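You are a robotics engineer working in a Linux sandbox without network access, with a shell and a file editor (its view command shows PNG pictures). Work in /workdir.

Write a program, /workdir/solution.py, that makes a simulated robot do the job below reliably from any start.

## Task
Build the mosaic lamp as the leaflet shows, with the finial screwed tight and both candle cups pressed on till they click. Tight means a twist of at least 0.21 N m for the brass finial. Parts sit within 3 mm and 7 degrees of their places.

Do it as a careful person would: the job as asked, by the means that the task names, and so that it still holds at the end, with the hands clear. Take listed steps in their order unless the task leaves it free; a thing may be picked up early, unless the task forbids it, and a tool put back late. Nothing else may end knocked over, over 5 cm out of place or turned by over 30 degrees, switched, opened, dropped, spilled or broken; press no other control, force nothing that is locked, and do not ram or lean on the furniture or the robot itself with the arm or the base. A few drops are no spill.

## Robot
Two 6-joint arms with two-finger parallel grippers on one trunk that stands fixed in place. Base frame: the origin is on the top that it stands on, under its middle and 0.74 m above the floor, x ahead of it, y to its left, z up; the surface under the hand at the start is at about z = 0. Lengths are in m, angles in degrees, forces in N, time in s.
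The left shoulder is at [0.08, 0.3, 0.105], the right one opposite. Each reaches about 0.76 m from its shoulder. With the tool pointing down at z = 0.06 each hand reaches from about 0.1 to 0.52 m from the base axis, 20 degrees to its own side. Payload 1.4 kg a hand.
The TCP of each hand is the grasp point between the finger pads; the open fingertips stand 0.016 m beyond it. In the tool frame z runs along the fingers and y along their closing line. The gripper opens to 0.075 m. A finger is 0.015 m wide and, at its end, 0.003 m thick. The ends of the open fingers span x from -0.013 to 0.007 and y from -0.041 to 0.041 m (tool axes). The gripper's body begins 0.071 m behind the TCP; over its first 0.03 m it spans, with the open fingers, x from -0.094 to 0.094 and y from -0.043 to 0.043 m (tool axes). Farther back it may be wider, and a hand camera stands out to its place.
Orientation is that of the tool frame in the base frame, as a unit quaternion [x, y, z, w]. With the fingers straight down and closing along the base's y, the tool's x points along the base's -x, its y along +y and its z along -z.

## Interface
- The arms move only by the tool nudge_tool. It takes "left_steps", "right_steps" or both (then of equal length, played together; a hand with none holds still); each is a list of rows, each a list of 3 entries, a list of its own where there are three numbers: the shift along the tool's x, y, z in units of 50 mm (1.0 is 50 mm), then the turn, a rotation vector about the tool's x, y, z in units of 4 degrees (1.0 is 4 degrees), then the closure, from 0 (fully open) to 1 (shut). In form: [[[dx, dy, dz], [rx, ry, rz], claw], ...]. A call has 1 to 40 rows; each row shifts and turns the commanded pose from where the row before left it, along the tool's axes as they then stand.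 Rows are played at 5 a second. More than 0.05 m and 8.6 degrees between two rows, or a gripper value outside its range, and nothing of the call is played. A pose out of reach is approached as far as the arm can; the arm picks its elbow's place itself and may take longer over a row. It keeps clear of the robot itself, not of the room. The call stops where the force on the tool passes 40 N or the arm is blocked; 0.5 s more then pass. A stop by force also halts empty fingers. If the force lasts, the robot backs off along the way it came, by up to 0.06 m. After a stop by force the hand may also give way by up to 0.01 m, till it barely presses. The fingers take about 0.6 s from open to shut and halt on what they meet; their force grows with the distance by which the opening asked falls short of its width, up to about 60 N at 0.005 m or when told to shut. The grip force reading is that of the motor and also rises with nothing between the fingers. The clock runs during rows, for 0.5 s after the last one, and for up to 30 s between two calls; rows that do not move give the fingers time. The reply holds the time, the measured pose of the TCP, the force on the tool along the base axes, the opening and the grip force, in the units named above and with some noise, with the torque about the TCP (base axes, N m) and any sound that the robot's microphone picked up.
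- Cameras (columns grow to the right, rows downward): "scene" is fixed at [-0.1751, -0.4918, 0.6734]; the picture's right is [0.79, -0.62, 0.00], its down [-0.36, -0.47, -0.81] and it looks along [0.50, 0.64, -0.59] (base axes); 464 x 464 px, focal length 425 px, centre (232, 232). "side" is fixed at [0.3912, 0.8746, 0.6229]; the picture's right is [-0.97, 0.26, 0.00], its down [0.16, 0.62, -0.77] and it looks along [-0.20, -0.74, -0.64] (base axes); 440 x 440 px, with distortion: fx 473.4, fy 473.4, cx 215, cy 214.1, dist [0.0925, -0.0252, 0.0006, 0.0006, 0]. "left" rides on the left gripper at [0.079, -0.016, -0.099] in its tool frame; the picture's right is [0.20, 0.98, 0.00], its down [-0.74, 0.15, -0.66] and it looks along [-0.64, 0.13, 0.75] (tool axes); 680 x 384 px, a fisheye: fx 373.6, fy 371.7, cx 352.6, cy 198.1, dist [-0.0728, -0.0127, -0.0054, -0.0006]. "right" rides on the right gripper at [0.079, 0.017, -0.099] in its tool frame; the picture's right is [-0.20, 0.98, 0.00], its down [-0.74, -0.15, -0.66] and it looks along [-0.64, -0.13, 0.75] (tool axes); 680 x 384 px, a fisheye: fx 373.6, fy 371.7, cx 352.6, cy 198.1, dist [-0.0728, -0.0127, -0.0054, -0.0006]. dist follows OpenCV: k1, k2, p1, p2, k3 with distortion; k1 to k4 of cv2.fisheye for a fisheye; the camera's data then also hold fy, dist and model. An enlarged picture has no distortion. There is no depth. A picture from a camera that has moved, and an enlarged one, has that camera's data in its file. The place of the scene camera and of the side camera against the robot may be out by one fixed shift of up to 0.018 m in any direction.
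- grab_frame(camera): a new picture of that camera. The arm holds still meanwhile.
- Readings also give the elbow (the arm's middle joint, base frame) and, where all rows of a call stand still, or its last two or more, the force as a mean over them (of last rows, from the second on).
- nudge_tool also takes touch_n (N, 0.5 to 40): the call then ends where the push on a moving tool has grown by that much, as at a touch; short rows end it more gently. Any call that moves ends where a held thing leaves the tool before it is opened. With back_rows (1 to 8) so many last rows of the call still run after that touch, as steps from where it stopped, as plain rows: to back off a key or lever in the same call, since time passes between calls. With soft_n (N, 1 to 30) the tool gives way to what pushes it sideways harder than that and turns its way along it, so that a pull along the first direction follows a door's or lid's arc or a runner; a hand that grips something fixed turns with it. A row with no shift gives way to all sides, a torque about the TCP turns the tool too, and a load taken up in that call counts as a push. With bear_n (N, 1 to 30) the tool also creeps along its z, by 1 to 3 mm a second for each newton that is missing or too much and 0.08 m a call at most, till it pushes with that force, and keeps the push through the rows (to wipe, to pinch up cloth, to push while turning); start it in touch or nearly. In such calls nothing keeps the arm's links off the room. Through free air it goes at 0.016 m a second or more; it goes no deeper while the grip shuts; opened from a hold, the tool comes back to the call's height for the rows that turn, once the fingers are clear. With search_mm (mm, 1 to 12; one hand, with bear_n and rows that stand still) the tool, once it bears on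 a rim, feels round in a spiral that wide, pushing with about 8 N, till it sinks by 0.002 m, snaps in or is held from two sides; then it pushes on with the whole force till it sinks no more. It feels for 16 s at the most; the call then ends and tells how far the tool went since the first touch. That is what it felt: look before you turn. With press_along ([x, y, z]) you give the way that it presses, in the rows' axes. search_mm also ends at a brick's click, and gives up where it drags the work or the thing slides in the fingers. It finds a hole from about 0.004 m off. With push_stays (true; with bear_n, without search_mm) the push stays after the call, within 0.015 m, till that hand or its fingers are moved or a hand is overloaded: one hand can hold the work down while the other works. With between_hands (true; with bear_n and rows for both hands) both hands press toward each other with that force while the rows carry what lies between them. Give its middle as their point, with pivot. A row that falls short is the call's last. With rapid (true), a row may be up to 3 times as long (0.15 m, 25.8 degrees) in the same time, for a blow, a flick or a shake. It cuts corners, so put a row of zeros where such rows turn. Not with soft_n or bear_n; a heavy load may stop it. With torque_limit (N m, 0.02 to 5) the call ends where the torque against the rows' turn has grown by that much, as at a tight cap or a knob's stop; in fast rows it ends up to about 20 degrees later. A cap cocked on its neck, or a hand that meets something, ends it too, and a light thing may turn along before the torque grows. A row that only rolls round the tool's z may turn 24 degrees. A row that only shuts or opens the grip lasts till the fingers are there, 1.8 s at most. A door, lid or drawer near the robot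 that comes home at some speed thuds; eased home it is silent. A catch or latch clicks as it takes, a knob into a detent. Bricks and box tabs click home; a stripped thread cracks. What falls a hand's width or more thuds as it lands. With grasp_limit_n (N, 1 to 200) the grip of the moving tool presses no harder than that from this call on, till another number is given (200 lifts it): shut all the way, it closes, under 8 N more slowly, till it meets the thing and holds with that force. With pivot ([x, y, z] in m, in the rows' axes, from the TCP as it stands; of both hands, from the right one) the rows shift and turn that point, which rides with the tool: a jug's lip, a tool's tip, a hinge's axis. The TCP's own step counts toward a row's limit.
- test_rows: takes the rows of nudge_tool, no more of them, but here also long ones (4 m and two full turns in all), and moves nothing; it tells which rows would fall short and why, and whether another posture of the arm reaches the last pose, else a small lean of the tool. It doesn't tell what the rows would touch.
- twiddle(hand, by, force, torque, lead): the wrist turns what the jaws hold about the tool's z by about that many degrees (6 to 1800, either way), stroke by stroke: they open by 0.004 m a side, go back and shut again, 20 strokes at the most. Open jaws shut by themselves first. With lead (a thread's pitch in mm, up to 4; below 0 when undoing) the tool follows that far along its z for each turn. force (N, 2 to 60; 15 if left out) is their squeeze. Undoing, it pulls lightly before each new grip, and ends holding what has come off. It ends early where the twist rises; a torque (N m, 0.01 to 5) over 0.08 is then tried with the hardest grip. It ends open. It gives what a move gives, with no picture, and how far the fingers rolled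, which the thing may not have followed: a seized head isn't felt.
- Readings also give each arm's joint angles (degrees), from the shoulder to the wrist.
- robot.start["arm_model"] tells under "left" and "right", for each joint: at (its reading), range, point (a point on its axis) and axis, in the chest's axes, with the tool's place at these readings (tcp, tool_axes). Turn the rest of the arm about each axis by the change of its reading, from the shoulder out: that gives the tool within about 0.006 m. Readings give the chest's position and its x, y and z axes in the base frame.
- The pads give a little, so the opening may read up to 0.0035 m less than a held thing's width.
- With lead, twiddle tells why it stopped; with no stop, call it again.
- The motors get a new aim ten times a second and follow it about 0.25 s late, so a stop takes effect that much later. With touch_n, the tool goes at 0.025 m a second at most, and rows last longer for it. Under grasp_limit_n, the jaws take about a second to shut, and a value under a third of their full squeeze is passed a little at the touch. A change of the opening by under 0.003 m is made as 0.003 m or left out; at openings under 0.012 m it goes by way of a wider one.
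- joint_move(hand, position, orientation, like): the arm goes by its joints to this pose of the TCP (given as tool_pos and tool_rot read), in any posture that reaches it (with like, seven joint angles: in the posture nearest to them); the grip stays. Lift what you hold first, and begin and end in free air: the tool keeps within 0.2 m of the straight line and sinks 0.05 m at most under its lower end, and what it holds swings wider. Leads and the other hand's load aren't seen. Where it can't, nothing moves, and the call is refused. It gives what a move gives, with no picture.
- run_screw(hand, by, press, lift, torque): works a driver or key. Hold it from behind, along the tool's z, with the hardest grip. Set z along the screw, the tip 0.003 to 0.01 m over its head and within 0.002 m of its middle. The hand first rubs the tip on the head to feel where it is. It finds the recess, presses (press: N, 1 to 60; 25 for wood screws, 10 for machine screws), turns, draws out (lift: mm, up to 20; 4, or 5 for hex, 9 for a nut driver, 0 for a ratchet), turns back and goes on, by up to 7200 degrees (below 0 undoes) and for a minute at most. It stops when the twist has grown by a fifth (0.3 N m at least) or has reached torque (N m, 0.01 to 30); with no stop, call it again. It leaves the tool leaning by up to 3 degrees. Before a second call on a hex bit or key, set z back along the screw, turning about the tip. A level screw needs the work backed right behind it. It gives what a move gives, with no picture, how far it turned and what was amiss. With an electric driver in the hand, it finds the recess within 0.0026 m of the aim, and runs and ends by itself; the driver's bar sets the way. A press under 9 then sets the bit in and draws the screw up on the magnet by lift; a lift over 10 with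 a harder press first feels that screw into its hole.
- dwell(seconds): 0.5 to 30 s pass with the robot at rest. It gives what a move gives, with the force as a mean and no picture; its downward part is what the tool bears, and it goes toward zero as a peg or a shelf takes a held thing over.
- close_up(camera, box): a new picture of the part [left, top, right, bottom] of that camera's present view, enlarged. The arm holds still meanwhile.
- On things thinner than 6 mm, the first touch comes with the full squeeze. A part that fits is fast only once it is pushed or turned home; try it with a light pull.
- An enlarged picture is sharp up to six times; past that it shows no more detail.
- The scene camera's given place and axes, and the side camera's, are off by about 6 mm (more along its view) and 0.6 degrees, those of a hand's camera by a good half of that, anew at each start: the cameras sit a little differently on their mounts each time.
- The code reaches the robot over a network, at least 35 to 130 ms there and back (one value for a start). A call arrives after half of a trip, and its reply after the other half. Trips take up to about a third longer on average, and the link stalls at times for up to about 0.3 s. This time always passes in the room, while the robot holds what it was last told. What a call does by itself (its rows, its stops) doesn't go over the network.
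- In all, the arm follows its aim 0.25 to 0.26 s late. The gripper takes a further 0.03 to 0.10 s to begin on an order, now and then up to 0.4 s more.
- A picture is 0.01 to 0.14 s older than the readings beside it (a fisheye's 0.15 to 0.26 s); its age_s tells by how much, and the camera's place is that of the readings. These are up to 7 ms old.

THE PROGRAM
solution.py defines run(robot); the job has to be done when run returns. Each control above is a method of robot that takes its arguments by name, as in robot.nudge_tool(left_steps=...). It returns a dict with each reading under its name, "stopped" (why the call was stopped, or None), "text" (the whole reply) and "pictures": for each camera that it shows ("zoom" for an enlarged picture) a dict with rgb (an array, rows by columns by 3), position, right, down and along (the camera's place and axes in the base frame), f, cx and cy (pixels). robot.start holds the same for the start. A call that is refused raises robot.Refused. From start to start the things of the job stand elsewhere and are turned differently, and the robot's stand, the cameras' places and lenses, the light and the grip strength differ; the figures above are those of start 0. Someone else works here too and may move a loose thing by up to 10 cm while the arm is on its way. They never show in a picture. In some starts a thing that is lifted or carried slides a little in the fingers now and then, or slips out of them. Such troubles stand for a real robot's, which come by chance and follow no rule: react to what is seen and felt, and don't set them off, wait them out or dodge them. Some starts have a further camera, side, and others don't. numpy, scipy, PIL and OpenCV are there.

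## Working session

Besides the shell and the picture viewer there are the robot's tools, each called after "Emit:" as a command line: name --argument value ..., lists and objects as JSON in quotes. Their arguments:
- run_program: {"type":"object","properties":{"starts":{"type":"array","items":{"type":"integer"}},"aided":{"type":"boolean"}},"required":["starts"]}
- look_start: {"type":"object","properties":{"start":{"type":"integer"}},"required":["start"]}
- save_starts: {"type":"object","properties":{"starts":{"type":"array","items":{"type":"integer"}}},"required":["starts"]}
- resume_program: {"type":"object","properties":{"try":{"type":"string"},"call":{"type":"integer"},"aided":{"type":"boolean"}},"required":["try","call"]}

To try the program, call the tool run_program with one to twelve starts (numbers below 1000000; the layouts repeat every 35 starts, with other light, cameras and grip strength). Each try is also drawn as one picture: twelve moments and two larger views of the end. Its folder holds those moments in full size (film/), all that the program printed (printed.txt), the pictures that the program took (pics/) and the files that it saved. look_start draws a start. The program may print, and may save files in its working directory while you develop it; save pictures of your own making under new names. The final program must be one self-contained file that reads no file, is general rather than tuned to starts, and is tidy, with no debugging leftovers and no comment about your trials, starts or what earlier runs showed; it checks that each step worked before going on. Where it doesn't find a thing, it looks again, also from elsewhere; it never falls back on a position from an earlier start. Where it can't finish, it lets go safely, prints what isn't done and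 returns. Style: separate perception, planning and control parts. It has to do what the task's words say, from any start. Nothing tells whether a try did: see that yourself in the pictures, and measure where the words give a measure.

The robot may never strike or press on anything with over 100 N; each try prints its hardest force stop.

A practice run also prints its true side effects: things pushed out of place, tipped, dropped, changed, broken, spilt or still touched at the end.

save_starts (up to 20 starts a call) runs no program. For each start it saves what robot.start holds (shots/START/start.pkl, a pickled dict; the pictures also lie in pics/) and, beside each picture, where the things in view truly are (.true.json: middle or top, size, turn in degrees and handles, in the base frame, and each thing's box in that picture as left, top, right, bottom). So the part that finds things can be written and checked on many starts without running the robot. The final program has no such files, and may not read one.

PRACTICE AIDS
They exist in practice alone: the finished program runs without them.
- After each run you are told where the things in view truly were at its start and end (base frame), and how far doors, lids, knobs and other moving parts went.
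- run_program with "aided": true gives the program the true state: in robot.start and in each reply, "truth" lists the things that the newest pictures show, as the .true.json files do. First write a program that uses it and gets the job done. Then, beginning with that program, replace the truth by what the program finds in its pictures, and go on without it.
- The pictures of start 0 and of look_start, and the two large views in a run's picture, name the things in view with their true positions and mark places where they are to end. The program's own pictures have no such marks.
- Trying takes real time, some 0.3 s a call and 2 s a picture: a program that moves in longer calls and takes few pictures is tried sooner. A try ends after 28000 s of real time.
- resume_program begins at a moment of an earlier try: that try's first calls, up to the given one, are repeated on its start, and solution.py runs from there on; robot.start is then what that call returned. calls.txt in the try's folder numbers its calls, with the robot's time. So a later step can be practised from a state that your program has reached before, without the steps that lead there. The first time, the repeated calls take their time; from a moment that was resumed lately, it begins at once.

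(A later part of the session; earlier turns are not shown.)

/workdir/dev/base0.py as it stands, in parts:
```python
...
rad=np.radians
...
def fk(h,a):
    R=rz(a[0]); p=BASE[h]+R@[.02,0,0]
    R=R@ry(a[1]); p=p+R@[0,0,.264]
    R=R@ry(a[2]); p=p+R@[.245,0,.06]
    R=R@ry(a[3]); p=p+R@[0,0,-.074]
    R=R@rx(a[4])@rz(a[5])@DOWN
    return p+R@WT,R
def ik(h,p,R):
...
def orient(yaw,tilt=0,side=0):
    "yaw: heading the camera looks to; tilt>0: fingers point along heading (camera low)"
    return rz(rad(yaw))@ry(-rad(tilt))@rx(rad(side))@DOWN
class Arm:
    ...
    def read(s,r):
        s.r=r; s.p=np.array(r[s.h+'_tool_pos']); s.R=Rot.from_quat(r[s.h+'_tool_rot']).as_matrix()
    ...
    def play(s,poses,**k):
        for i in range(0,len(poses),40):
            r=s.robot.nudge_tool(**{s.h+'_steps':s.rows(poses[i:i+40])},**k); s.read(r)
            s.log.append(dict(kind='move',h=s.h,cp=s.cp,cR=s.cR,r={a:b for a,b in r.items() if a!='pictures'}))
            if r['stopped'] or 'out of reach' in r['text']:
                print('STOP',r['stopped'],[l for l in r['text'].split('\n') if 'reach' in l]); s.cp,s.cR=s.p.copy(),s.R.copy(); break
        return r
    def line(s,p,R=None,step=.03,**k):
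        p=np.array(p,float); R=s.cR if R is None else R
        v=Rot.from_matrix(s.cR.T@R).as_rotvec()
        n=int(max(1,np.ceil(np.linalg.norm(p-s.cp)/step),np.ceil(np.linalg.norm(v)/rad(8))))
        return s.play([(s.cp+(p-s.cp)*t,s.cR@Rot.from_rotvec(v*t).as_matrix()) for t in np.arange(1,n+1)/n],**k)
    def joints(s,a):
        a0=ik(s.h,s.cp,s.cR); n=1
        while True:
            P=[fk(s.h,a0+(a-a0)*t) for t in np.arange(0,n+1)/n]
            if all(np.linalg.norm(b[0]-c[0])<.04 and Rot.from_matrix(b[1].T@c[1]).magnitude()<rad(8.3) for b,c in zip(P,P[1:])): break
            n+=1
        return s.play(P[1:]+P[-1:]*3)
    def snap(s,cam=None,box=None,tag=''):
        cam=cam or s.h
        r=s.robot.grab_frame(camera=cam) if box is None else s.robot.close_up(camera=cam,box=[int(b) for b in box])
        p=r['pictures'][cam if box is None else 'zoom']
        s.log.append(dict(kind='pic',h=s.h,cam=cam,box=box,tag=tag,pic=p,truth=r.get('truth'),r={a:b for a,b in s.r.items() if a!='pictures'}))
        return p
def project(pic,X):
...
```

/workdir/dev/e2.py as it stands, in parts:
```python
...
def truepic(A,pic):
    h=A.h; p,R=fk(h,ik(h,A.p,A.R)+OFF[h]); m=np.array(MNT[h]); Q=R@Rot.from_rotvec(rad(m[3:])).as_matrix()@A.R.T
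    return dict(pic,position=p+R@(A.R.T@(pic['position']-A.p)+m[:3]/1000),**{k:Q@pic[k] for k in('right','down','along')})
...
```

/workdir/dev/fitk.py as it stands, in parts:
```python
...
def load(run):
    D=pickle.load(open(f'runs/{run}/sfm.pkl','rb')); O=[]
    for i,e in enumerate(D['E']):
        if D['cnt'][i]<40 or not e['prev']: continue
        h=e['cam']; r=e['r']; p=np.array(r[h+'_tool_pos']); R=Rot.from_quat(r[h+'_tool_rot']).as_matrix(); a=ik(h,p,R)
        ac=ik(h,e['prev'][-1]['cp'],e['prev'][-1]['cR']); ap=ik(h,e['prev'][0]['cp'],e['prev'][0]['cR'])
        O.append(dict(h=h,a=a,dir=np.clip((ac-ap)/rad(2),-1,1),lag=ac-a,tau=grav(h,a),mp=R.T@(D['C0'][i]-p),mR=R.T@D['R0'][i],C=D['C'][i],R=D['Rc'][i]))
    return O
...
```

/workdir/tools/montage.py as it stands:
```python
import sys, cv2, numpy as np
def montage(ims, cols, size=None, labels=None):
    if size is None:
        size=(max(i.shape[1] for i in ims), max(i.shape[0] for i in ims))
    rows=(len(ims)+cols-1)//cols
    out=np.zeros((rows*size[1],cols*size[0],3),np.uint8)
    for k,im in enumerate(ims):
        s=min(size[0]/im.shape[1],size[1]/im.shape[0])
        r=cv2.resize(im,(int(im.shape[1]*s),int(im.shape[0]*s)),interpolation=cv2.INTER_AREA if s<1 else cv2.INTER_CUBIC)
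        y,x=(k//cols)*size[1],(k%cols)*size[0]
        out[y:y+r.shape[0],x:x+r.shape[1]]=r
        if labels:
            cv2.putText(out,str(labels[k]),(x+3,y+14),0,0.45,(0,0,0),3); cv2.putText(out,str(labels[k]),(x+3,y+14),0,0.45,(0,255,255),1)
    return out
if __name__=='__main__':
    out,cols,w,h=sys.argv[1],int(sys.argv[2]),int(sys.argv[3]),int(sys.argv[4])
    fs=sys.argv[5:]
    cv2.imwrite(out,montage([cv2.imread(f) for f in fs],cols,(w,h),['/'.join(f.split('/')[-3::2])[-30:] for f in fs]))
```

View /workdir/view/m1.png

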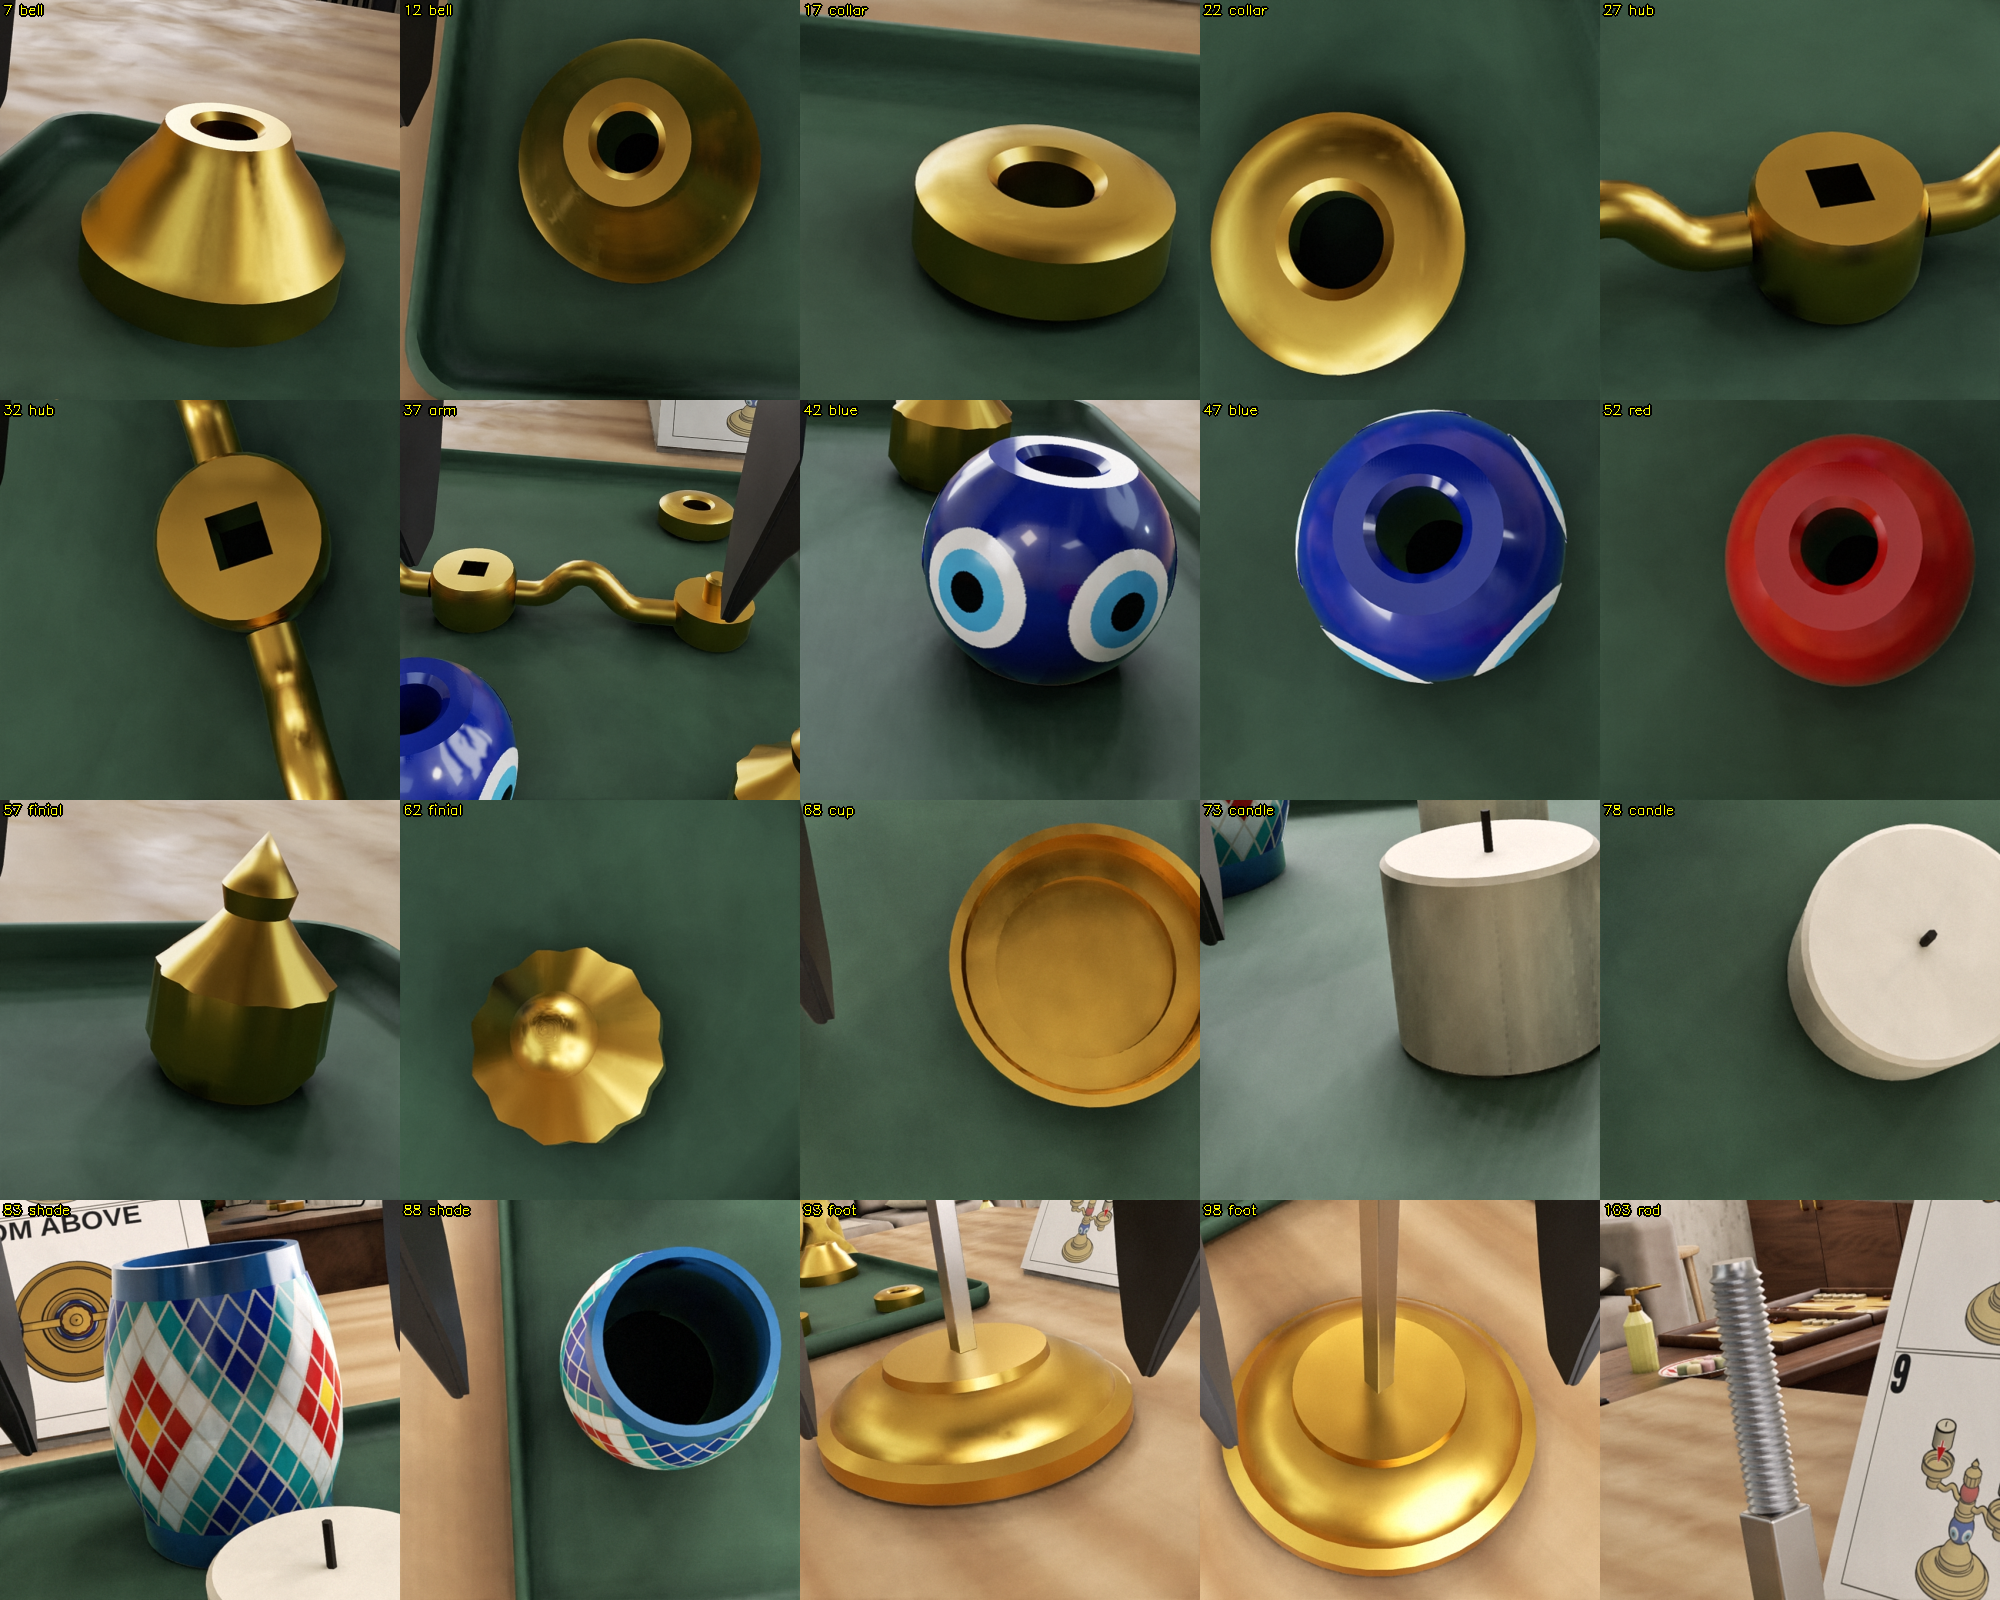

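View /workdir/view/m2.png

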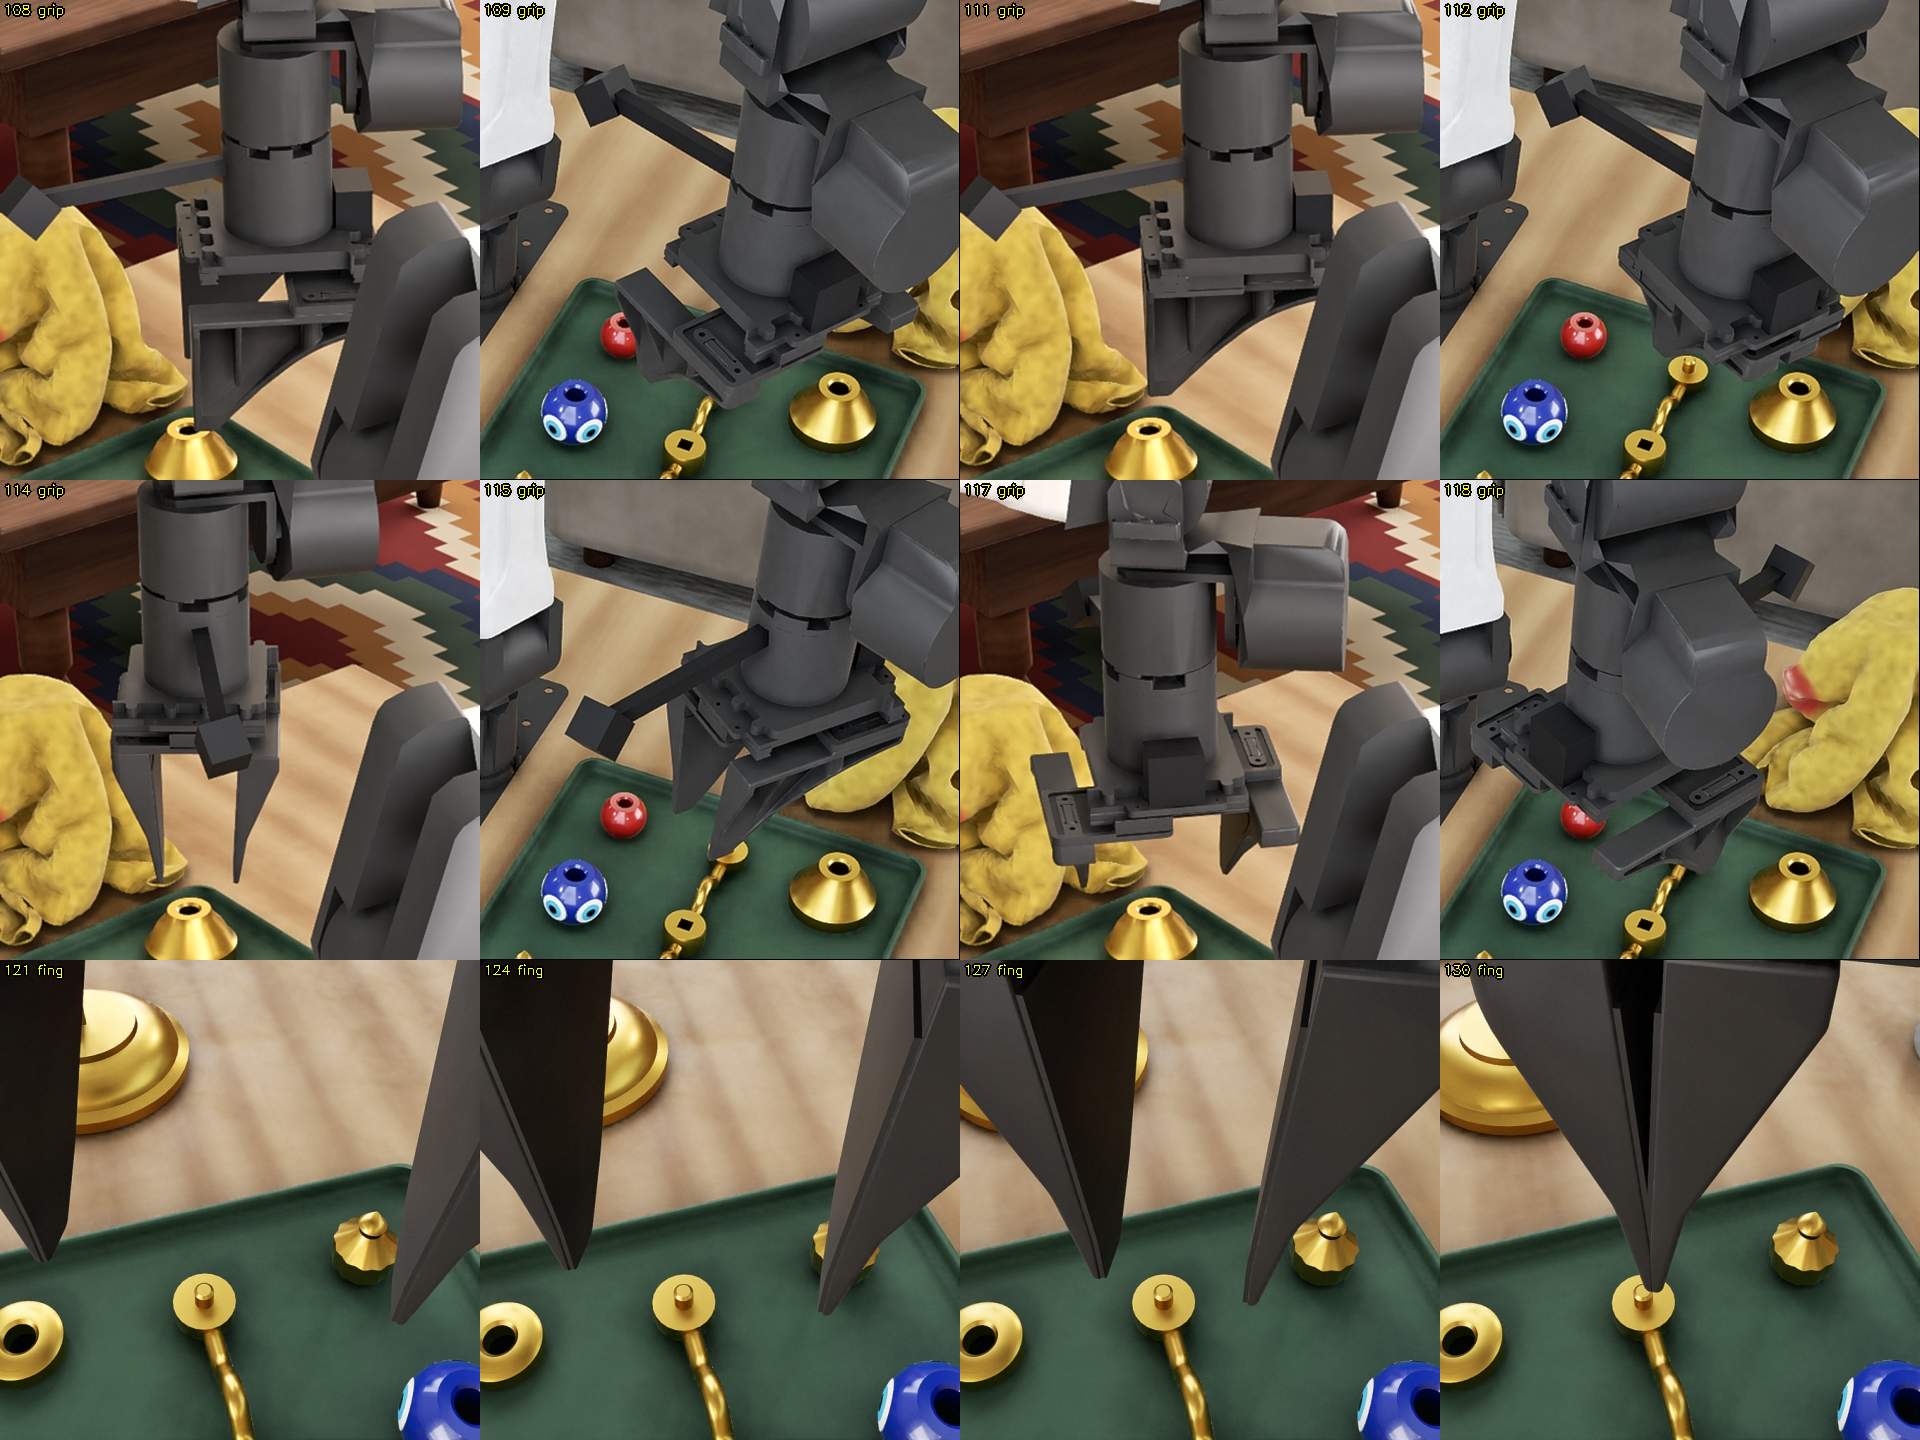

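```bash
cd /workdir; cat > dev/e3.py <<'E'
import time
def run(robot):
    log=[]; A={h:Arm(robot,h,log) for h in ('left','right')}
    a=A['right']; h='right'
    t=time.time(); a.joints(rad([0,0,-5,-10,0,0])); print('t move',time.time()-t,a.r['time'])
    q=ik(h,np.array([.36,-.3,.17]),orient(-95,-15)); a.joints(q)
    t=time.time(); t0=a.r['time']
    for s in [1]*10+[-1]*16+[1]*14:
        q=q+rad(.12)*s; a.play([fk(h,q)]); log[-1]['tag']='stair'
    print('t stairs',time.time()-t,a.r['time']-t0)
    t=time.time(); a.play([fk(h,q)]*20); log[-1]['tag']='stair'; print('t still 4.5 s',time.time()-t)
    for i in range(3):
        q=q+rad([3,-2,2,-2,3,3])*(-1)**i
        a.play([fk(h,q)]*2); log[-1]['tag']='jump'
        a.play([fk(h,q+rad(.9)*(1-k/8)*(-1)**k*np.array([1,1,-1,1,1,1])) for k in range(9)]); log[-1]['tag']='dither'
    for k in (dict(),dict(box=[250,100,450,300]),dict(cam='scene'),dict(cam='scene',box=[250,100,350,200]),dict(),dict(box=[250,100,450,300])):
        t=time.time(); a.snap(**k); print('t pic',k,time.time()-t)
    a.claw=1
    a.joints(ik(h,np.array([.33,-.2,.17]),orient(-70,0)))
    a.joints(ik(h,np.array([.27,-.17,.15]),orient(-60,0)))
    a.line([.27,-.17,.04])
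    for k in range(16):
        r=a.line(a.cp-[0,0,.003]); log[-1]['tag']='press'
        if r['right_contact_force'][2]>28: break
    a.line([.27,-.17,.04])
    r=a.line([.27,-.17,.0],step=.004,touch_n=4); print(r['text'])
    r=robot.nudge_tool(right_steps=[[[0,0,-.5],[0,0,0],1]]); print(r['text'])
    pickle.dump([e for e in log if e['kind']=='move'],open('log.pkl','wb'))
E
cat dev/base0.py dev/e3.py > solution.py
```

```text
(no output)
```

Emit:
run_program --starts '[9]'

```text
start 9: the program ran to its end; ended at 74 s after 77 calls; force stops 0; side effects: none; picture: runs/006_start9/film.png
truly, at the start (base frame, m): brass bell middle [0.335, 0.27, 0.02], turned -90.0 degrees; blue eye bead middle [0.185, 0.19, 0.021], turned -90.0 degrees; brass collar middle [0.335, 0.11, 0.01], turned -90.0 degrees; two-armed bracket middle [0.26, 0.195, 0.016], turned -90.0 degrees; red bead middle [0.185, 0.275, 0.016], turned -90.0 degrees; votive candle middle [0.258, -0.28, 0.02], turned -90.0 degrees; mosaic shade middle [0.34, -0.28, 0.039], turned -90.0 degrees; votive candle middle [0.258, -0.39, 0.02], turned -90.0 degrees; mosaic shade middle [0.34, -0.39, 0.039], turned -90.0 degrees; brass finial middle [0.185, 0.11, 0.024], turned 90.0 degrees; candle cup middle [0.178, -0.28, 0.018], turned 90.0 degrees; candle cup middle [0.178, -0.39, 0.018], turned 90.0 degrees; yellow t-shirt middle [0.335, 0.434, 0.035], its own corners (two of the hem, then the upper outer ends) [[0.356, 0.344, 0.014], [0.369, 0.429, 0.002], [0.407, 0.504, 0.001], [0.245, 0.395, 0.004]], the middle of its top edge [0.294, 0.52, 0.004], 22% lying open; green shade tray middle [0.26, -0.335, 0.007], turned -90.0 degrees; green stem tray middle [0.26, 0.195, 0.007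], turned -90.0 degrees; lamp leaflet middle [0.534, -0.093, 0.133], turned -91.0 degrees
truly, at the end (base frame, m): brass bell middle [0.335, 0.27, 0.02], turned -90.0 degrees; blue eye bead middle [0.185, 0.19, 0.021], turned -90.0 degrees; brass collar middle [0.335, 0.11, 0.01], turned -90.0 degrees; two-armed bracket middle [0.26, 0.195, 0.016], turned -90.0 degrees; red bead middle [0.185, 0.275, 0.016], turned -90.0 degrees; votive candle middle [0.258, -0.28, 0.02], turned -90.0 degrees; mosaic shade middle [0.34, -0.28, 0.039], turned -90.0 degrees; votive candle middle [0.258, -0.39, 0.02], turned -90.0 degrees; mosaic shade middle [0.34, -0.39, 0.039], turned -90.0 degrees; brass finial middle [0.185, 0.11, 0.024], turned 90.0 degrees; candle cup middle [0.178, -0.28, 0.018], turned 90.0 degrees; candle cup middle [0.178, -0.39, 0.018], turned 90.0 degrees; lamp foot middle [0.285, -0.07, 0.08], turned -90.0 degrees; green shade tray middle [0.26, -0.335, 0.007], turned -90.0 degrees; yellow t-shirt middle [0.335, 0.434, 0.035], its own corners (two of the hem, then the upper outer ends) [[0.356, 0.344, 0.014], [0.369, 0.429, 0.002], [0.407, 0.504, 0.001], [0.245, 0.395, 0.004]], the middle of its top edge [0.294, 0.52, 0.004], 22% lying open; green stem tray middle [0.26, 0.195, 0.007], turned -90.0 degrees
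t move 2.0216007232666016 1.8
t stairs 38.09663724899292 31.9
t still 4.5 s 4.602275371551514
t pic {} 2.8722376823425293
t pic {'box': [250, 100, 450, 300]} 2.298401117324829
t pic {'cam': 'scene'} 1.0155665874481201
t pic {'cam': 'scene', 'box': [250, 100, 350, 200]} 0.7457077503204346
t pic {} 2.0622010231018066
t pic {'box': [250, 100, 450, 300]} 1.8584074974060059
STOP stopped in row 8 (right hand): the force on the tool changed by as much as was asked; the commanded pose now lies on the row's line, as far along as the tool got []
time: 73.3
left_tool_pos: [0.3973, 0.2961, 0.1158]
left_tool_rot: [0.001, 1.0, -0.003, -0.006]
left_contact_force: [0.5, -0.6, 0.6]
left_moment: [0.02, 0.02, 0.03]
left_opening: 0.0751
left_finger_force: 0.0
left_joint angles: [0.4, 25.2, 0.0, 76.0, 79.5, 89.7, 0.4]
left_elbow: [0.192, 0.2989, 0.344]
right_tool_pos: [0.2691, -0.1691, 0.018]
right_tool_rot: [0.501, 0.866, 0.004, -0.005]
right_contact_force: [0.8, 0.4, 1.0]
right_moment: [0.0, -0.01, 0.0]
right_opening: 0.0
right_finger_force: 39.6
right_joint angles: [21.4, 0.5, 0.0, 129.4, 50.1, 89.3, 81.4]
right_elbow: [0.081, -0.292, 0.3691]
right joints allow a turn about the tool's z of: [30.0, -210.0]
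chest position: [-0.0, 0.0002, 0.1051]
chest axes: [[1.0, 0.0, 0.0], [0.0, 1.0, 0.0], [0.0, 0.0, 1.0]]
stopped in row 8 (right hand): the force on the tool changed by as much as was asked; the commanded pose now lies on the row's line, as far along as the tool got
time: 74.1
left_tool_pos: [0.3973, 0.296, 0.1158]
left_tool_rot: [0.001, 1.0, -0.003, -0.006]
left_contact_force: [-0.3, -0.4, 0.1]
left_moment: [-0.01, -0.02, -0.01]
left_opening: 0.0751
left_finger_force: 0.0
left_joint angles: [0.5, 25.2, 0.0, 76.0, 79.5, 89.7, 0.4]
left_elbow: [0.192, 0.2989, 0.344]
right_tool_pos: [0.2682, -0.1703, 0.0413]
right_tool_rot: [0.5, 0.866, -0.002, -0.005]
right_contact_force: [-1.4, -0.9, -1.2]
right_moment: [0.04, -0.04, -0.03]
right_opening: 0.0
right_finger_force: 39.3
right_joint angles: [21.5, -1.4, 0.0, 125.5, 56.5, 89.7, 81.6]
right_elbow: [0.0732, -0.2951, 0.369]
right joints allow a turn about the tool's z of: [30.0, -210.0]
chest position: [-0.0, 0.0002, 0.1051]
chest axes: [[1.0, 0.0, 0.0], [0.0, 1.0, 0.0], [0.0, 0.0, 1.0]]
```

```bash
cd /workdir; grep -v left runs/006_start9/printed.txt; python3 - <<'E'
import sys; sys.path[:0]=['dev','tools']
from base0 import *
np.set_printoptions(precision=2,suppress=True,linewidth=200)
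log=pickle.load(open('runs/006_start9/log.pkl','rb'))
q0=None
for i,e in enumerate(log):
    if 'tag' not in e: continue
    h=e['h']; r=e['r']; p=np.array(r[h+'_tool_pos']); R=Rot.from_quat(r[h+'_tool_rot']).as_matrix()
    if e['tag']=='stair' and i%2: continue
    print(e['tag'][:3],np.degrees(ik(h,e['cp'],e['cR'])-ik(h,p,R)),*([p*1000,r[h+'_contact_force'],r[h+'_moment']] if e['tag']=='press' else [np.round((e['cp']-p)*1000,1)]))
E
```

```text
t move 2.0216007232666016 1.8
t stairs 38.09663724899292 31.9
t still 4.5 s 4.602275371551514
t pic {} 2.8722376823425293
t pic {'box': [250, 100, 450, 300]} 2.298401117324829
t pic {'cam': 'scene'} 1.0155665874481201
t pic {'cam': 'scene', 'box': [250, 100, 350, 200]} 0.7457077503204346
t pic {} 2.0622010231018066
t pic {'box': [250, 100, 450, 300]} 1.8584074974060059
STOP stopped in row 8 (right hand): the force on the tool changed by as much as was asked; the commanded pose now lies on the row's line, as far along as the tool got []
time: 73.3
right_tool_pos: [0.2691, -0.1691, 0.018]
right_tool_rot: [0.501, 0.866, 0.004, -0.005]
right_contact_force: [0.8, 0.4, 1.0]
right_moment: [0.0, -0.01, 0.0]
right_opening: 0.0
right_finger_force: 39.6
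right_joint angles: [21.4, 0.5, 0.0, 129.4, 50.1, 89.3, 81.4]
right_elbow: [0.081, -0.292, 0.3691]
right joints allow a turn about the tool's z of: [30.0, -210.0]
chest position: [-0.0, 0.0002, 0.1051]
chest axes: [[1.0, 0.0, 0.0], [0.0, 1.0, 0.0], [0.0, 0.0, 1.0]]
stopped in row 8 (right hand): the force on the tool changed by as much as was asked; the commanded pose now lies on the row's line, as far along as the tool got
time: 74.1
right_tool_pos: [0.2682, -0.1703, 0.0413]
right_tool_rot: [0.5, 0.866, -0.002, -0.005]
right_contact_force: [-1.4, -0.9, -1.2]
right_moment: [0.04, -0.04, -0.03]
right_opening: 0.0
right_finger_force: 39.3
right_joint angles: [21.5, -1.4, 0.0, 125.5, 56.5, 89.7, 81.6]
right_elbow: [0.0732, -0.2951, 0.369]
right joints allow a turn about the tool's z of: [30.0, -210.0]
chest position: [-0.0, 0.0002, 0.1051]
chest axes: [[1.0, 0.0, 0.0], [0.0, 1.0, 0.0], [0.0, 0.0, 1.0]]
sta [ 0.01 -0.09  0.44 -0.07  0.25 -0.11] [-1.  1. -1.]
sta [-0.02  0.07  0.24 -0.05  0.43 -0.03] [-0.1  1.1 -0.6]
sta [ 0.16 -0.08  0.24 -0.09  0.56 -0.02] [-0.1  2.4  0.2]
sta [ 0.05  0.11  0.2  -0.01  0.49 -0.07] [-0.1  1.6 -0.6]
sta [-0.01  0.01  0.38 -0.03  0.56  0.2 ] [-0.9  1.7 -0.7]
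sta [ 0.03 -0.19  0.21 -0.2   0.26 -0.  ] [0.  0.9 0.3]
sta [-0.14 -0.31 -0.07 -0.23 -0.06 -0.36] [ 1.  -1.1  1.4]
sta [-0.3  -0.49  0.26 -0.43  0.04  0.01] [ 0.3 -1.5  1.1]
sta [-0.19 -0.36  0.26 -0.35  0.01 -0.21] [ 0.3 -1.   0.5]
sta [-0.14 -0.42  0.15 -0.51  0.02 -0.28] [ 1.2 -1.   1.2]
sta [-0.24 -0.25 -0.07 -0.35 -0.01 -0.22] [ 1.4 -1.6  1.3]
sta [-0.29 -0.34 -0.04 -0.26  0.08 -0.3 ] [ 1.  -1.5  1.8]
sta [-0.23 -0.38  0.09 -0.26  0.06 -0.25] [ 0.5 -1.2  1.4]
sta [-0.1  -0.19  0.13  0.    0.19  0.18] [-0.6  0.1  0.6]
sta [-0.1  -0.    0.29  0.01  0.35  0.12] [-0.8  0.7 -0.7]
sta [-0.01 -0.02  0.26  0.02  0.53  0.25] [-0.7  1.6 -0.2]
sta [0.03 0.11 0.22 0.19 0.37 0.23] [-1.2  1.4 -0.8]
sta [ 0.02 -0.1   0.07  0.    0.24  0.13] [-0.2  0.8  0.6]
sta [-0.04  0.06  0.08  0.06  0.43  0.28] [-0.3  1.   0.1]
sta [0.1  0.26 0.01 0.16 0.28 0.13] [-0.3  1.3 -0.8]
sta [-0.04  0.14  0.04 -0.03  0.4   0.18] [ 0.3  0.7 -0.2]
jum [ 0.05 -0.62  0.16 -0.23  0.57  0.32] [-0.2  1.7  3. ]
dit [-0.06 -0.01 -0.15  0.05  0.02 -0.  ] [ 0.4 -0.3  0.7]
jum [-0.38  0.09 -0.16  0.11 -0.27  0.15] [-0.  -2.7 -0.1]
dit [-0.08 -0.15  0.07  0.04  0.01  0.02] [-0.5 -0.3  0.5]
jum [ 0.17 -0.26  0.11 -0.26  0.24  0.14] [0.3 1.4 1. ]
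dit [-0.1   0.17 -0.32  0.02  0.11  0.21] [ 1.2 -0.5  0.7]
pre [-0.04  0.33 -0.01 -0.3  -0.16  0.2 ] [ 269.  -169.7   38.4] [-1.2, -0.3, 1.1] [-0.03, 0.02, -0.03]
pre [-0.02  0.28  0.08 -0.25 -0.23  0.18] [ 269.6 -169.3   35.6] [2.1, 0.9, 0.7] [-0.05, 0.03, 0.03]
pre [ 0.11  0.22  0.07 -0.27 -0.16  0.05] [ 269.7 -170.1   32.3] [-0.7, 0.1, -0.1] [0.03, 0.03, -0.03]
pre [-0.05  0.11  0.14 -0.15 -0.23  0.15] [ 270.1 -169.    29.2] [1.8, 0.5, 1.3] [0.01, 0.01, 0.03]
pre [ 0.09  0.18  0.19 -0.43 -0.25  0.01] [ 269.6 -169.8   26.7] [0.2, 0.9, 1.3] [0.0, 0.0, -0.03]
pre [ 0.04  0.24  0.12 -0.25 -0.23  0.06] [ 269.9 -169.5   23.6] [0.3, 0.0, 0.3] [0.03, 0.02, 0.02]
pre [ 0.    0.34  0.17 -0.4  -0.23  0.1 ] [ 269.7 -169.4   21.2] [1.0, 0.4, 0.5] [0.04, 0.04, -0.02]
pre [ 0.04  0.25  0.25 -0.56 -0.25  0.06] [ 269.5 -169.6   18.2] [0.7, -0.7, 0.4] [0.02, 0.02, 0.04]
pre [ 0.05  0.48  0.57 -0.93 -0.23  0.05] [ 270.2 -169.4   17.3] [1.0, -0.7, 5.5] [-0.06, -0.01, 0.02]
pre [ 0.21  0.84  0.96 -1.69 -0.23 -0.06] [ 270.4 -170.1   17.3] [0.1, -0.8, 7.3] [-0.09, 0.0, -0.06]
pre [ 0.05  1.13  1.36 -2.38 -0.23  0.05] [ 270.2 -169.4   17. ] [0.7, -0.8, 8.7] [-0.15, -0.01, 0.0]
pre [ 0.07  1.47  1.73 -3.1  -0.23  0.03] [ 270.2 -169.5   16.8] [-0.6, -1.3, 12.1] [-0.1, 0.0, 0.0]
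pre [ 0.07  1.72  2.16 -3.84 -0.32 -0.07] [ 270.1 -169.3   16.5] [-0.3, -1.5, 15.9] [-0.19, 0.02, -0.02]
pre [ 0.09  2.18  2.44 -4.49 -0.39 -0.09] [ 270.  -169.2   16.4] [0.0, -3.3, 18.1] [-0.18, 0.02, -0.04]
pre [ 0.35  2.8   2.46 -4.85 -0.77 -0.35] [ 269.9 -169.3   16.2] [-0.2, -3.3, 20.1] [-0.22, 0.01, -0.06]
pre [ 0.56  3.12  2.82 -5.58 -1.02 -0.56] [ 269.9 -169.5   16. ] [-1.1, -3.4, 20.7] [-0.21, -0.04, -0.03]
```

```bash
cd /workdir; python3 - <<'E'
import sys; sys.path[:0]=['dev','tools']
from base0 import *
np.set_printoptions(precision=2,suppress=True,linewidth=200)
log=pickle.load(open('runs/006_start9/log.pkl','rb'))
def canon(h,j):
    j=np.array(j)[[0,1,3,4,5,6]]-[0,0,90,90,90,0]
    return j*([-1,1,1,1,1,1] if h=='left' else [1,1,1,1,-1,-1])
print('left still'); 
for e in log[5:15]:
    r=e['r']; print(np.array(r['left_tool_pos'])*1000,r['left_tool_rot'],canon('left',r['left_joint angles']),np.array(r['left_elbow'])*1000,np.array(r['chest position'])*1000)
S=[e for e in log if e.get('tag')=='stair']
for e in S[:30]:
    r=e['r'];h='right'; p=np.array(r[h+'_tool_pos']); R=Rot.from_quat(r[h+'_tool_rot']).as_matrix(); j=canon(h,r[h+'_joint angles'])
    print(np.degrees(ik(h,e['cp'],e['cR']))-j, (fk(h,rad(j))[0]-p)*1000, np.degrees(ik(h,p,R))-j)
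E
```

```text
left still
[397.3 296.  115.7] [0.001, 1.0, -0.003, -0.006] [ -0.5  25.2 -14.  -10.5  -0.3   0.4] [192.  298.9 344. ] [ -0.    0.2 105.1]
[397.3 296.  115.7] [0.001, 1.0, -0.003, -0.006] [ -0.5  25.2 -14.  -10.5  -0.3   0.4] [192.  298.9 344. ] [ -0.    0.2 105.1]
[397.3 296.  115.7] [0.001, 1.0, -0.003, -0.006] [ -0.5  25.2 -14.  -10.5  -0.3   0.4] [192.  298.9 344. ] [ -0.    0.2 105.1]
[397.3 296.  115.8] [0.001, 1.0, -0.003, -0.006] [ -0.5  25.2 -14.  -10.5  -0.3   0.4] [192.  298.9 344. ] [ -0.    0.2 105.1]
[397.3 296.  115.8] [0.001, 1.0, -0.003, -0.006] [ -0.5  25.2 -14.  -10.5  -0.3   0.4] [192.  298.9 344. ] [ -0.    0.2 105.1]
[397.3 296.  115.8] [0.001, 1.0, -0.003, -0.006] [ -0.5  25.2 -14.  -10.5  -0.3   0.4] [192.  298.9 344. ] [ -0.    0.2 105.1]
[397.3 296.  115.8] [0.001, 1.0, -0.003, -0.006] [ -0.5  25.2 -14.  -10.5  -0.3   0.4] [192.  298.9 344. ] [ -0.    0.2 105.1]
[397.3 296.  115.8] [0.001, 1.0, -0.003, -0.006] [ -0.5  25.2 -14.  -10.5  -0.3   0.4] [192.  298.9 344. ] [ -0.    0.2 105.1]
[397.3 296.  115.8] [0.001, 1.0, -0.003, -0.006] [ -0.5  25.2 -14.  -10.5  -0.3   0.4] [192.  298.9 344. ] [ -0.    0.2 105.1]
[397.3 296.  115.8] [0.001, 1.0, -0.003, -0.006] [ -0.5  25.2 -14.  -10.5  -0.3   0.4] [192.  298.9 344. ] [ -0.    0.2 105.1]
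[-0.02 -0.06  0.45 -0.04  0.23 -0.25] [0.   0.2  0.18] [-0.03  0.03  0.    0.03 -0.03 -0.14]
[ 0.1  -0.04  0.47 -0.12  0.25 -0.23] [ 0.14  0.04 -0.17] [ 0.01  0.   -0.06  0.09 -0.05 -0.07]
[ 0.02  0.08  0.19  0.    0.47 -0.01] [ 0.  -0.3 -0.2] [ 0.04  0.02 -0.05  0.05  0.04  0.02]
[ 0.14 -0.2   0.31 -0.38  0.39 -0.19] [-0.01  0.13  0.07] [-0.01 -0.09  0.1  -0.13 -0.02  0.04]
[ 0.16 -0.08  0.23 -0.06  0.51 -0.07] [ 0.06  0.13 -0.01] [-0.   -0.   -0.02  0.03 -0.05 -0.06]
[ 0.28  0.04  0.15 -0.14  0.33 -0.15] [ 0.14 -0.02  0.16] [ 0.06  0.02 -0.02  0.04 -0.11 -0.01]
[ 0.1   0.06  0.27 -0.12  0.45 -0.13] [-0.14 -0.09  0.15] [ 0.05 -0.05  0.07 -0.11 -0.04 -0.06]
[ 0.12  0.08  0.29 -0.2   0.37  0.09] [-0.19  0.08  0.31] [ 0.01  0.08 -0.03 -0.01 -0.03 -0.02]
[0.04 0.   0.31 0.02 0.49 0.11] [-0.06 -0.05 -0.24] [ 0.05 -0.01 -0.07  0.05 -0.07 -0.1 ]
[ 0.06 -0.08  0.43 -0.26  0.51  0.13] [ 0.14 -0.04  0.14] [ 0.04 -0.    0.01 -0.   -0.07  0.05]
[ 0.04 -0.2   0.21 -0.18  0.19  0.01] [0.12 0.14 0.04] [ 0.01 -0.01 -0.01  0.02 -0.08  0.01]
[-0.08 -0.32  0.09 -0.2   0.17 -0.11] [ 0.31  0.09 -0.17] [-0.01 -0.05  0.01  0.05 -0.04  0.01]
[-0.2  -0.34 -0.03 -0.32  0.05 -0.23] [-0.19  0.11 -0.12] [-0.06 -0.03  0.03 -0.09  0.1   0.12]
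[-0.12 -0.36 -0.05 -0.24  0.03 -0.05] [-0.23  0.06 -0.05] [ 0.02 -0.03 -0.   -0.08 -0.03  0.06]
[-0.24 -0.48  0.23 -0.46 -0.09 -0.17] [-0.24  0.09  0.14] [ 0.06  0.01 -0.03 -0.03 -0.14 -0.18]
[-0.16 -0.4   0.11 -0.38 -0.01 -0.19] [-0.27 -0.19 -0.14] [ 0.03  0.04 -0.06 -0.    0.05  0.03]
[-0.18 -0.32  0.19 -0.3   0.07 -0.11] [-0.06 -0.16 -0.24] [ 0.01  0.04 -0.08  0.06  0.06  0.1 ]
[-0.2  -0.44  0.17 -0.52 -0.05 -0.23] [-0.09 -0.17  0.  ] [ 0.01  0.03 -0.02  0.01  0.06  0.03]
[-0.12 -0.46  0.15 -0.44  0.03 -0.25] [ 0.3  -0.19 -0.23] [ 0.02 -0.03 -0.01  0.07  0.01  0.02]
[-0.24 -0.18  0.03 -0.26  0.01 -0.17] [-0.43 -0.05  0.06] [ 0.09  0.03 -0.07 -0.08 -0.1   0.04]
[-0.26 -0.3  -0.09 -0.38 -0.11 -0.29] [-0.13  0.43 -0.14] [-0.02 -0.04 -0.03 -0.03 -0.11 -0.08]
[-0.28 -0.32 -0.11 -0.3  -0.03 -0.31] [ 0.16 -0.18 -0.04] [ 0.02 -0.07  0.08 -0.05  0.01  0.03]
[-0.3  -0.34 -0.03 -0.22  0.05 -0.33] [0.17 0.11 0.08] [-0.02  0.    0.01  0.04 -0.03 -0.03]
[-0.32 -0.36 -0.15 -0.14  0.13 -0.25] [-0.1  -0.22 -0.2 ] [-0.01 -0.02  0.   -0.01  0.1  -0.03]
[-0.24 -0.48  0.13 -0.36  0.01 -0.27] [-0.11  0.25 -0.23] [-0.01 -0.1   0.03 -0.09 -0.05 -0.02]
[-0.36 -0.5   0.11 -0.28 -0.01 -0.19] [ 0.22  0.39 -0.24] [-0.05 -0.   -0.07  0.1  -0.07  0.02]
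[-0.14 -0.18  0.13  0.04  0.21  0.13] [0.09 0.14 0.01] [-0.04  0.01 -0.    0.04  0.01 -0.05]
[-0.12 -0.06  0.05  0.16  0.23  0.25] [ 0.03 -0.19 -0.07] [ 0.02  0.01 -0.02  0.04  0.03 -0.02]
[-0.1   0.06  0.17  0.08  0.35  0.27] [-0.09  0.07 -0.23] [-0.    0.06 -0.13  0.07 -0.01  0.15]
[ 0.12 -0.22  0.29 -0.3   0.37 -0.01] [-0.15 -0.25 -0.23] [ 0.07 -0.04 -0.03 -0.02 -0.04 -0.05]
```

```bash
cd /workdir
cat > dev/rect.py <<'E'
import sys; sys.path[:0]=['dev','tools']
from base0 import *
from montage import montage
exec(open('dev/e2.py').read().split('def run')[0])
log=pickle.load(open('runs/005_start9/log.pkl','rb'))
class A: pass
def tp(i):
    e=log[i]; a=A(); a.h=h=e['h']; a.p=np.array(e['r'][h+'_tool_pos']); a.R=Rot.from_quat(e['r'][h+'_tool_rot']).as_matrix(); return truepic(a,e['pic'])
POS=dict(bell=[.335,.27,.004],collar=[.335,.11,.004],hub=[.26,.195,.004],arm=[.26,.15,.004],blue=[.185,.19,.004],red=[.185,.275,.004],finial=[.185,.11,.004],cup=[.178,-.28,.004],candle=[.258,-.28,.004],shade=[.34,-.28,.004],foot=[.285,-.07,0],rod=[.285,-.07,0])
if __name__=='__main__':
  ims=[]
  for i,w,z0 in ((7,32,-16),(17,20,-14),(27,20,-12),(37,50,-40),(42,24,-7),(57,24,-6),(73,24,-8),(83,42,-6),(93,66,-45),(103,24,115)):
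    pic=tp(i); c=np.array(POS[log[i]['tag']]); v=c-pic['position']; u=np.array([v[1],-v[0],0]); u/=np.linalg.norm(u)
    if i==37: u=np.array([0,-1.,0])
    N=500; s=2*w/N; gx,gz=np.meshgrid((np.arange(N)+.5)*s-w,z0+2*w-(np.arange(N)+.5)*s)
    uv=project(pic,c+gx.reshape(-1,1)*u/1000+gz.reshape(-1,1)*[0,0,.001]).reshape(N,N,2).astype(np.float32)
    im=cv2.remap(pic['rgb'][...,::-1],uv[...,0],uv[...,1],1); im=(255*(im/255.)**.7).astype(np.uint8); o=im.copy(); st=5 if w<45 else 10
    for k in range(-200,200,st):
        x=int((k+w)/s); y=int((z0+2*w-k)/s); cv2.line(o,(x,0),(x,N),(255,255,255)); cv2.line(o,(0,y),(N,y),(255,255,255))
    im=cv2.addWeighted(im,.75,o,.25,0)
    for k in range(-200,200,st):
        x=int((k+w)/s); y=int((z0+2*w-k)/s); cv2.putText(im,str(k),(x-6,10),0,.35,(0,255,255)); cv2.putText(im,str(k),(0,y+3),0,.35,(0,255,255))
    ims.append(im)
  cv2.imwrite('view/m1.png',montage(ims,4))
E
python3 dev/rect.py
```

```text
(no output)
```

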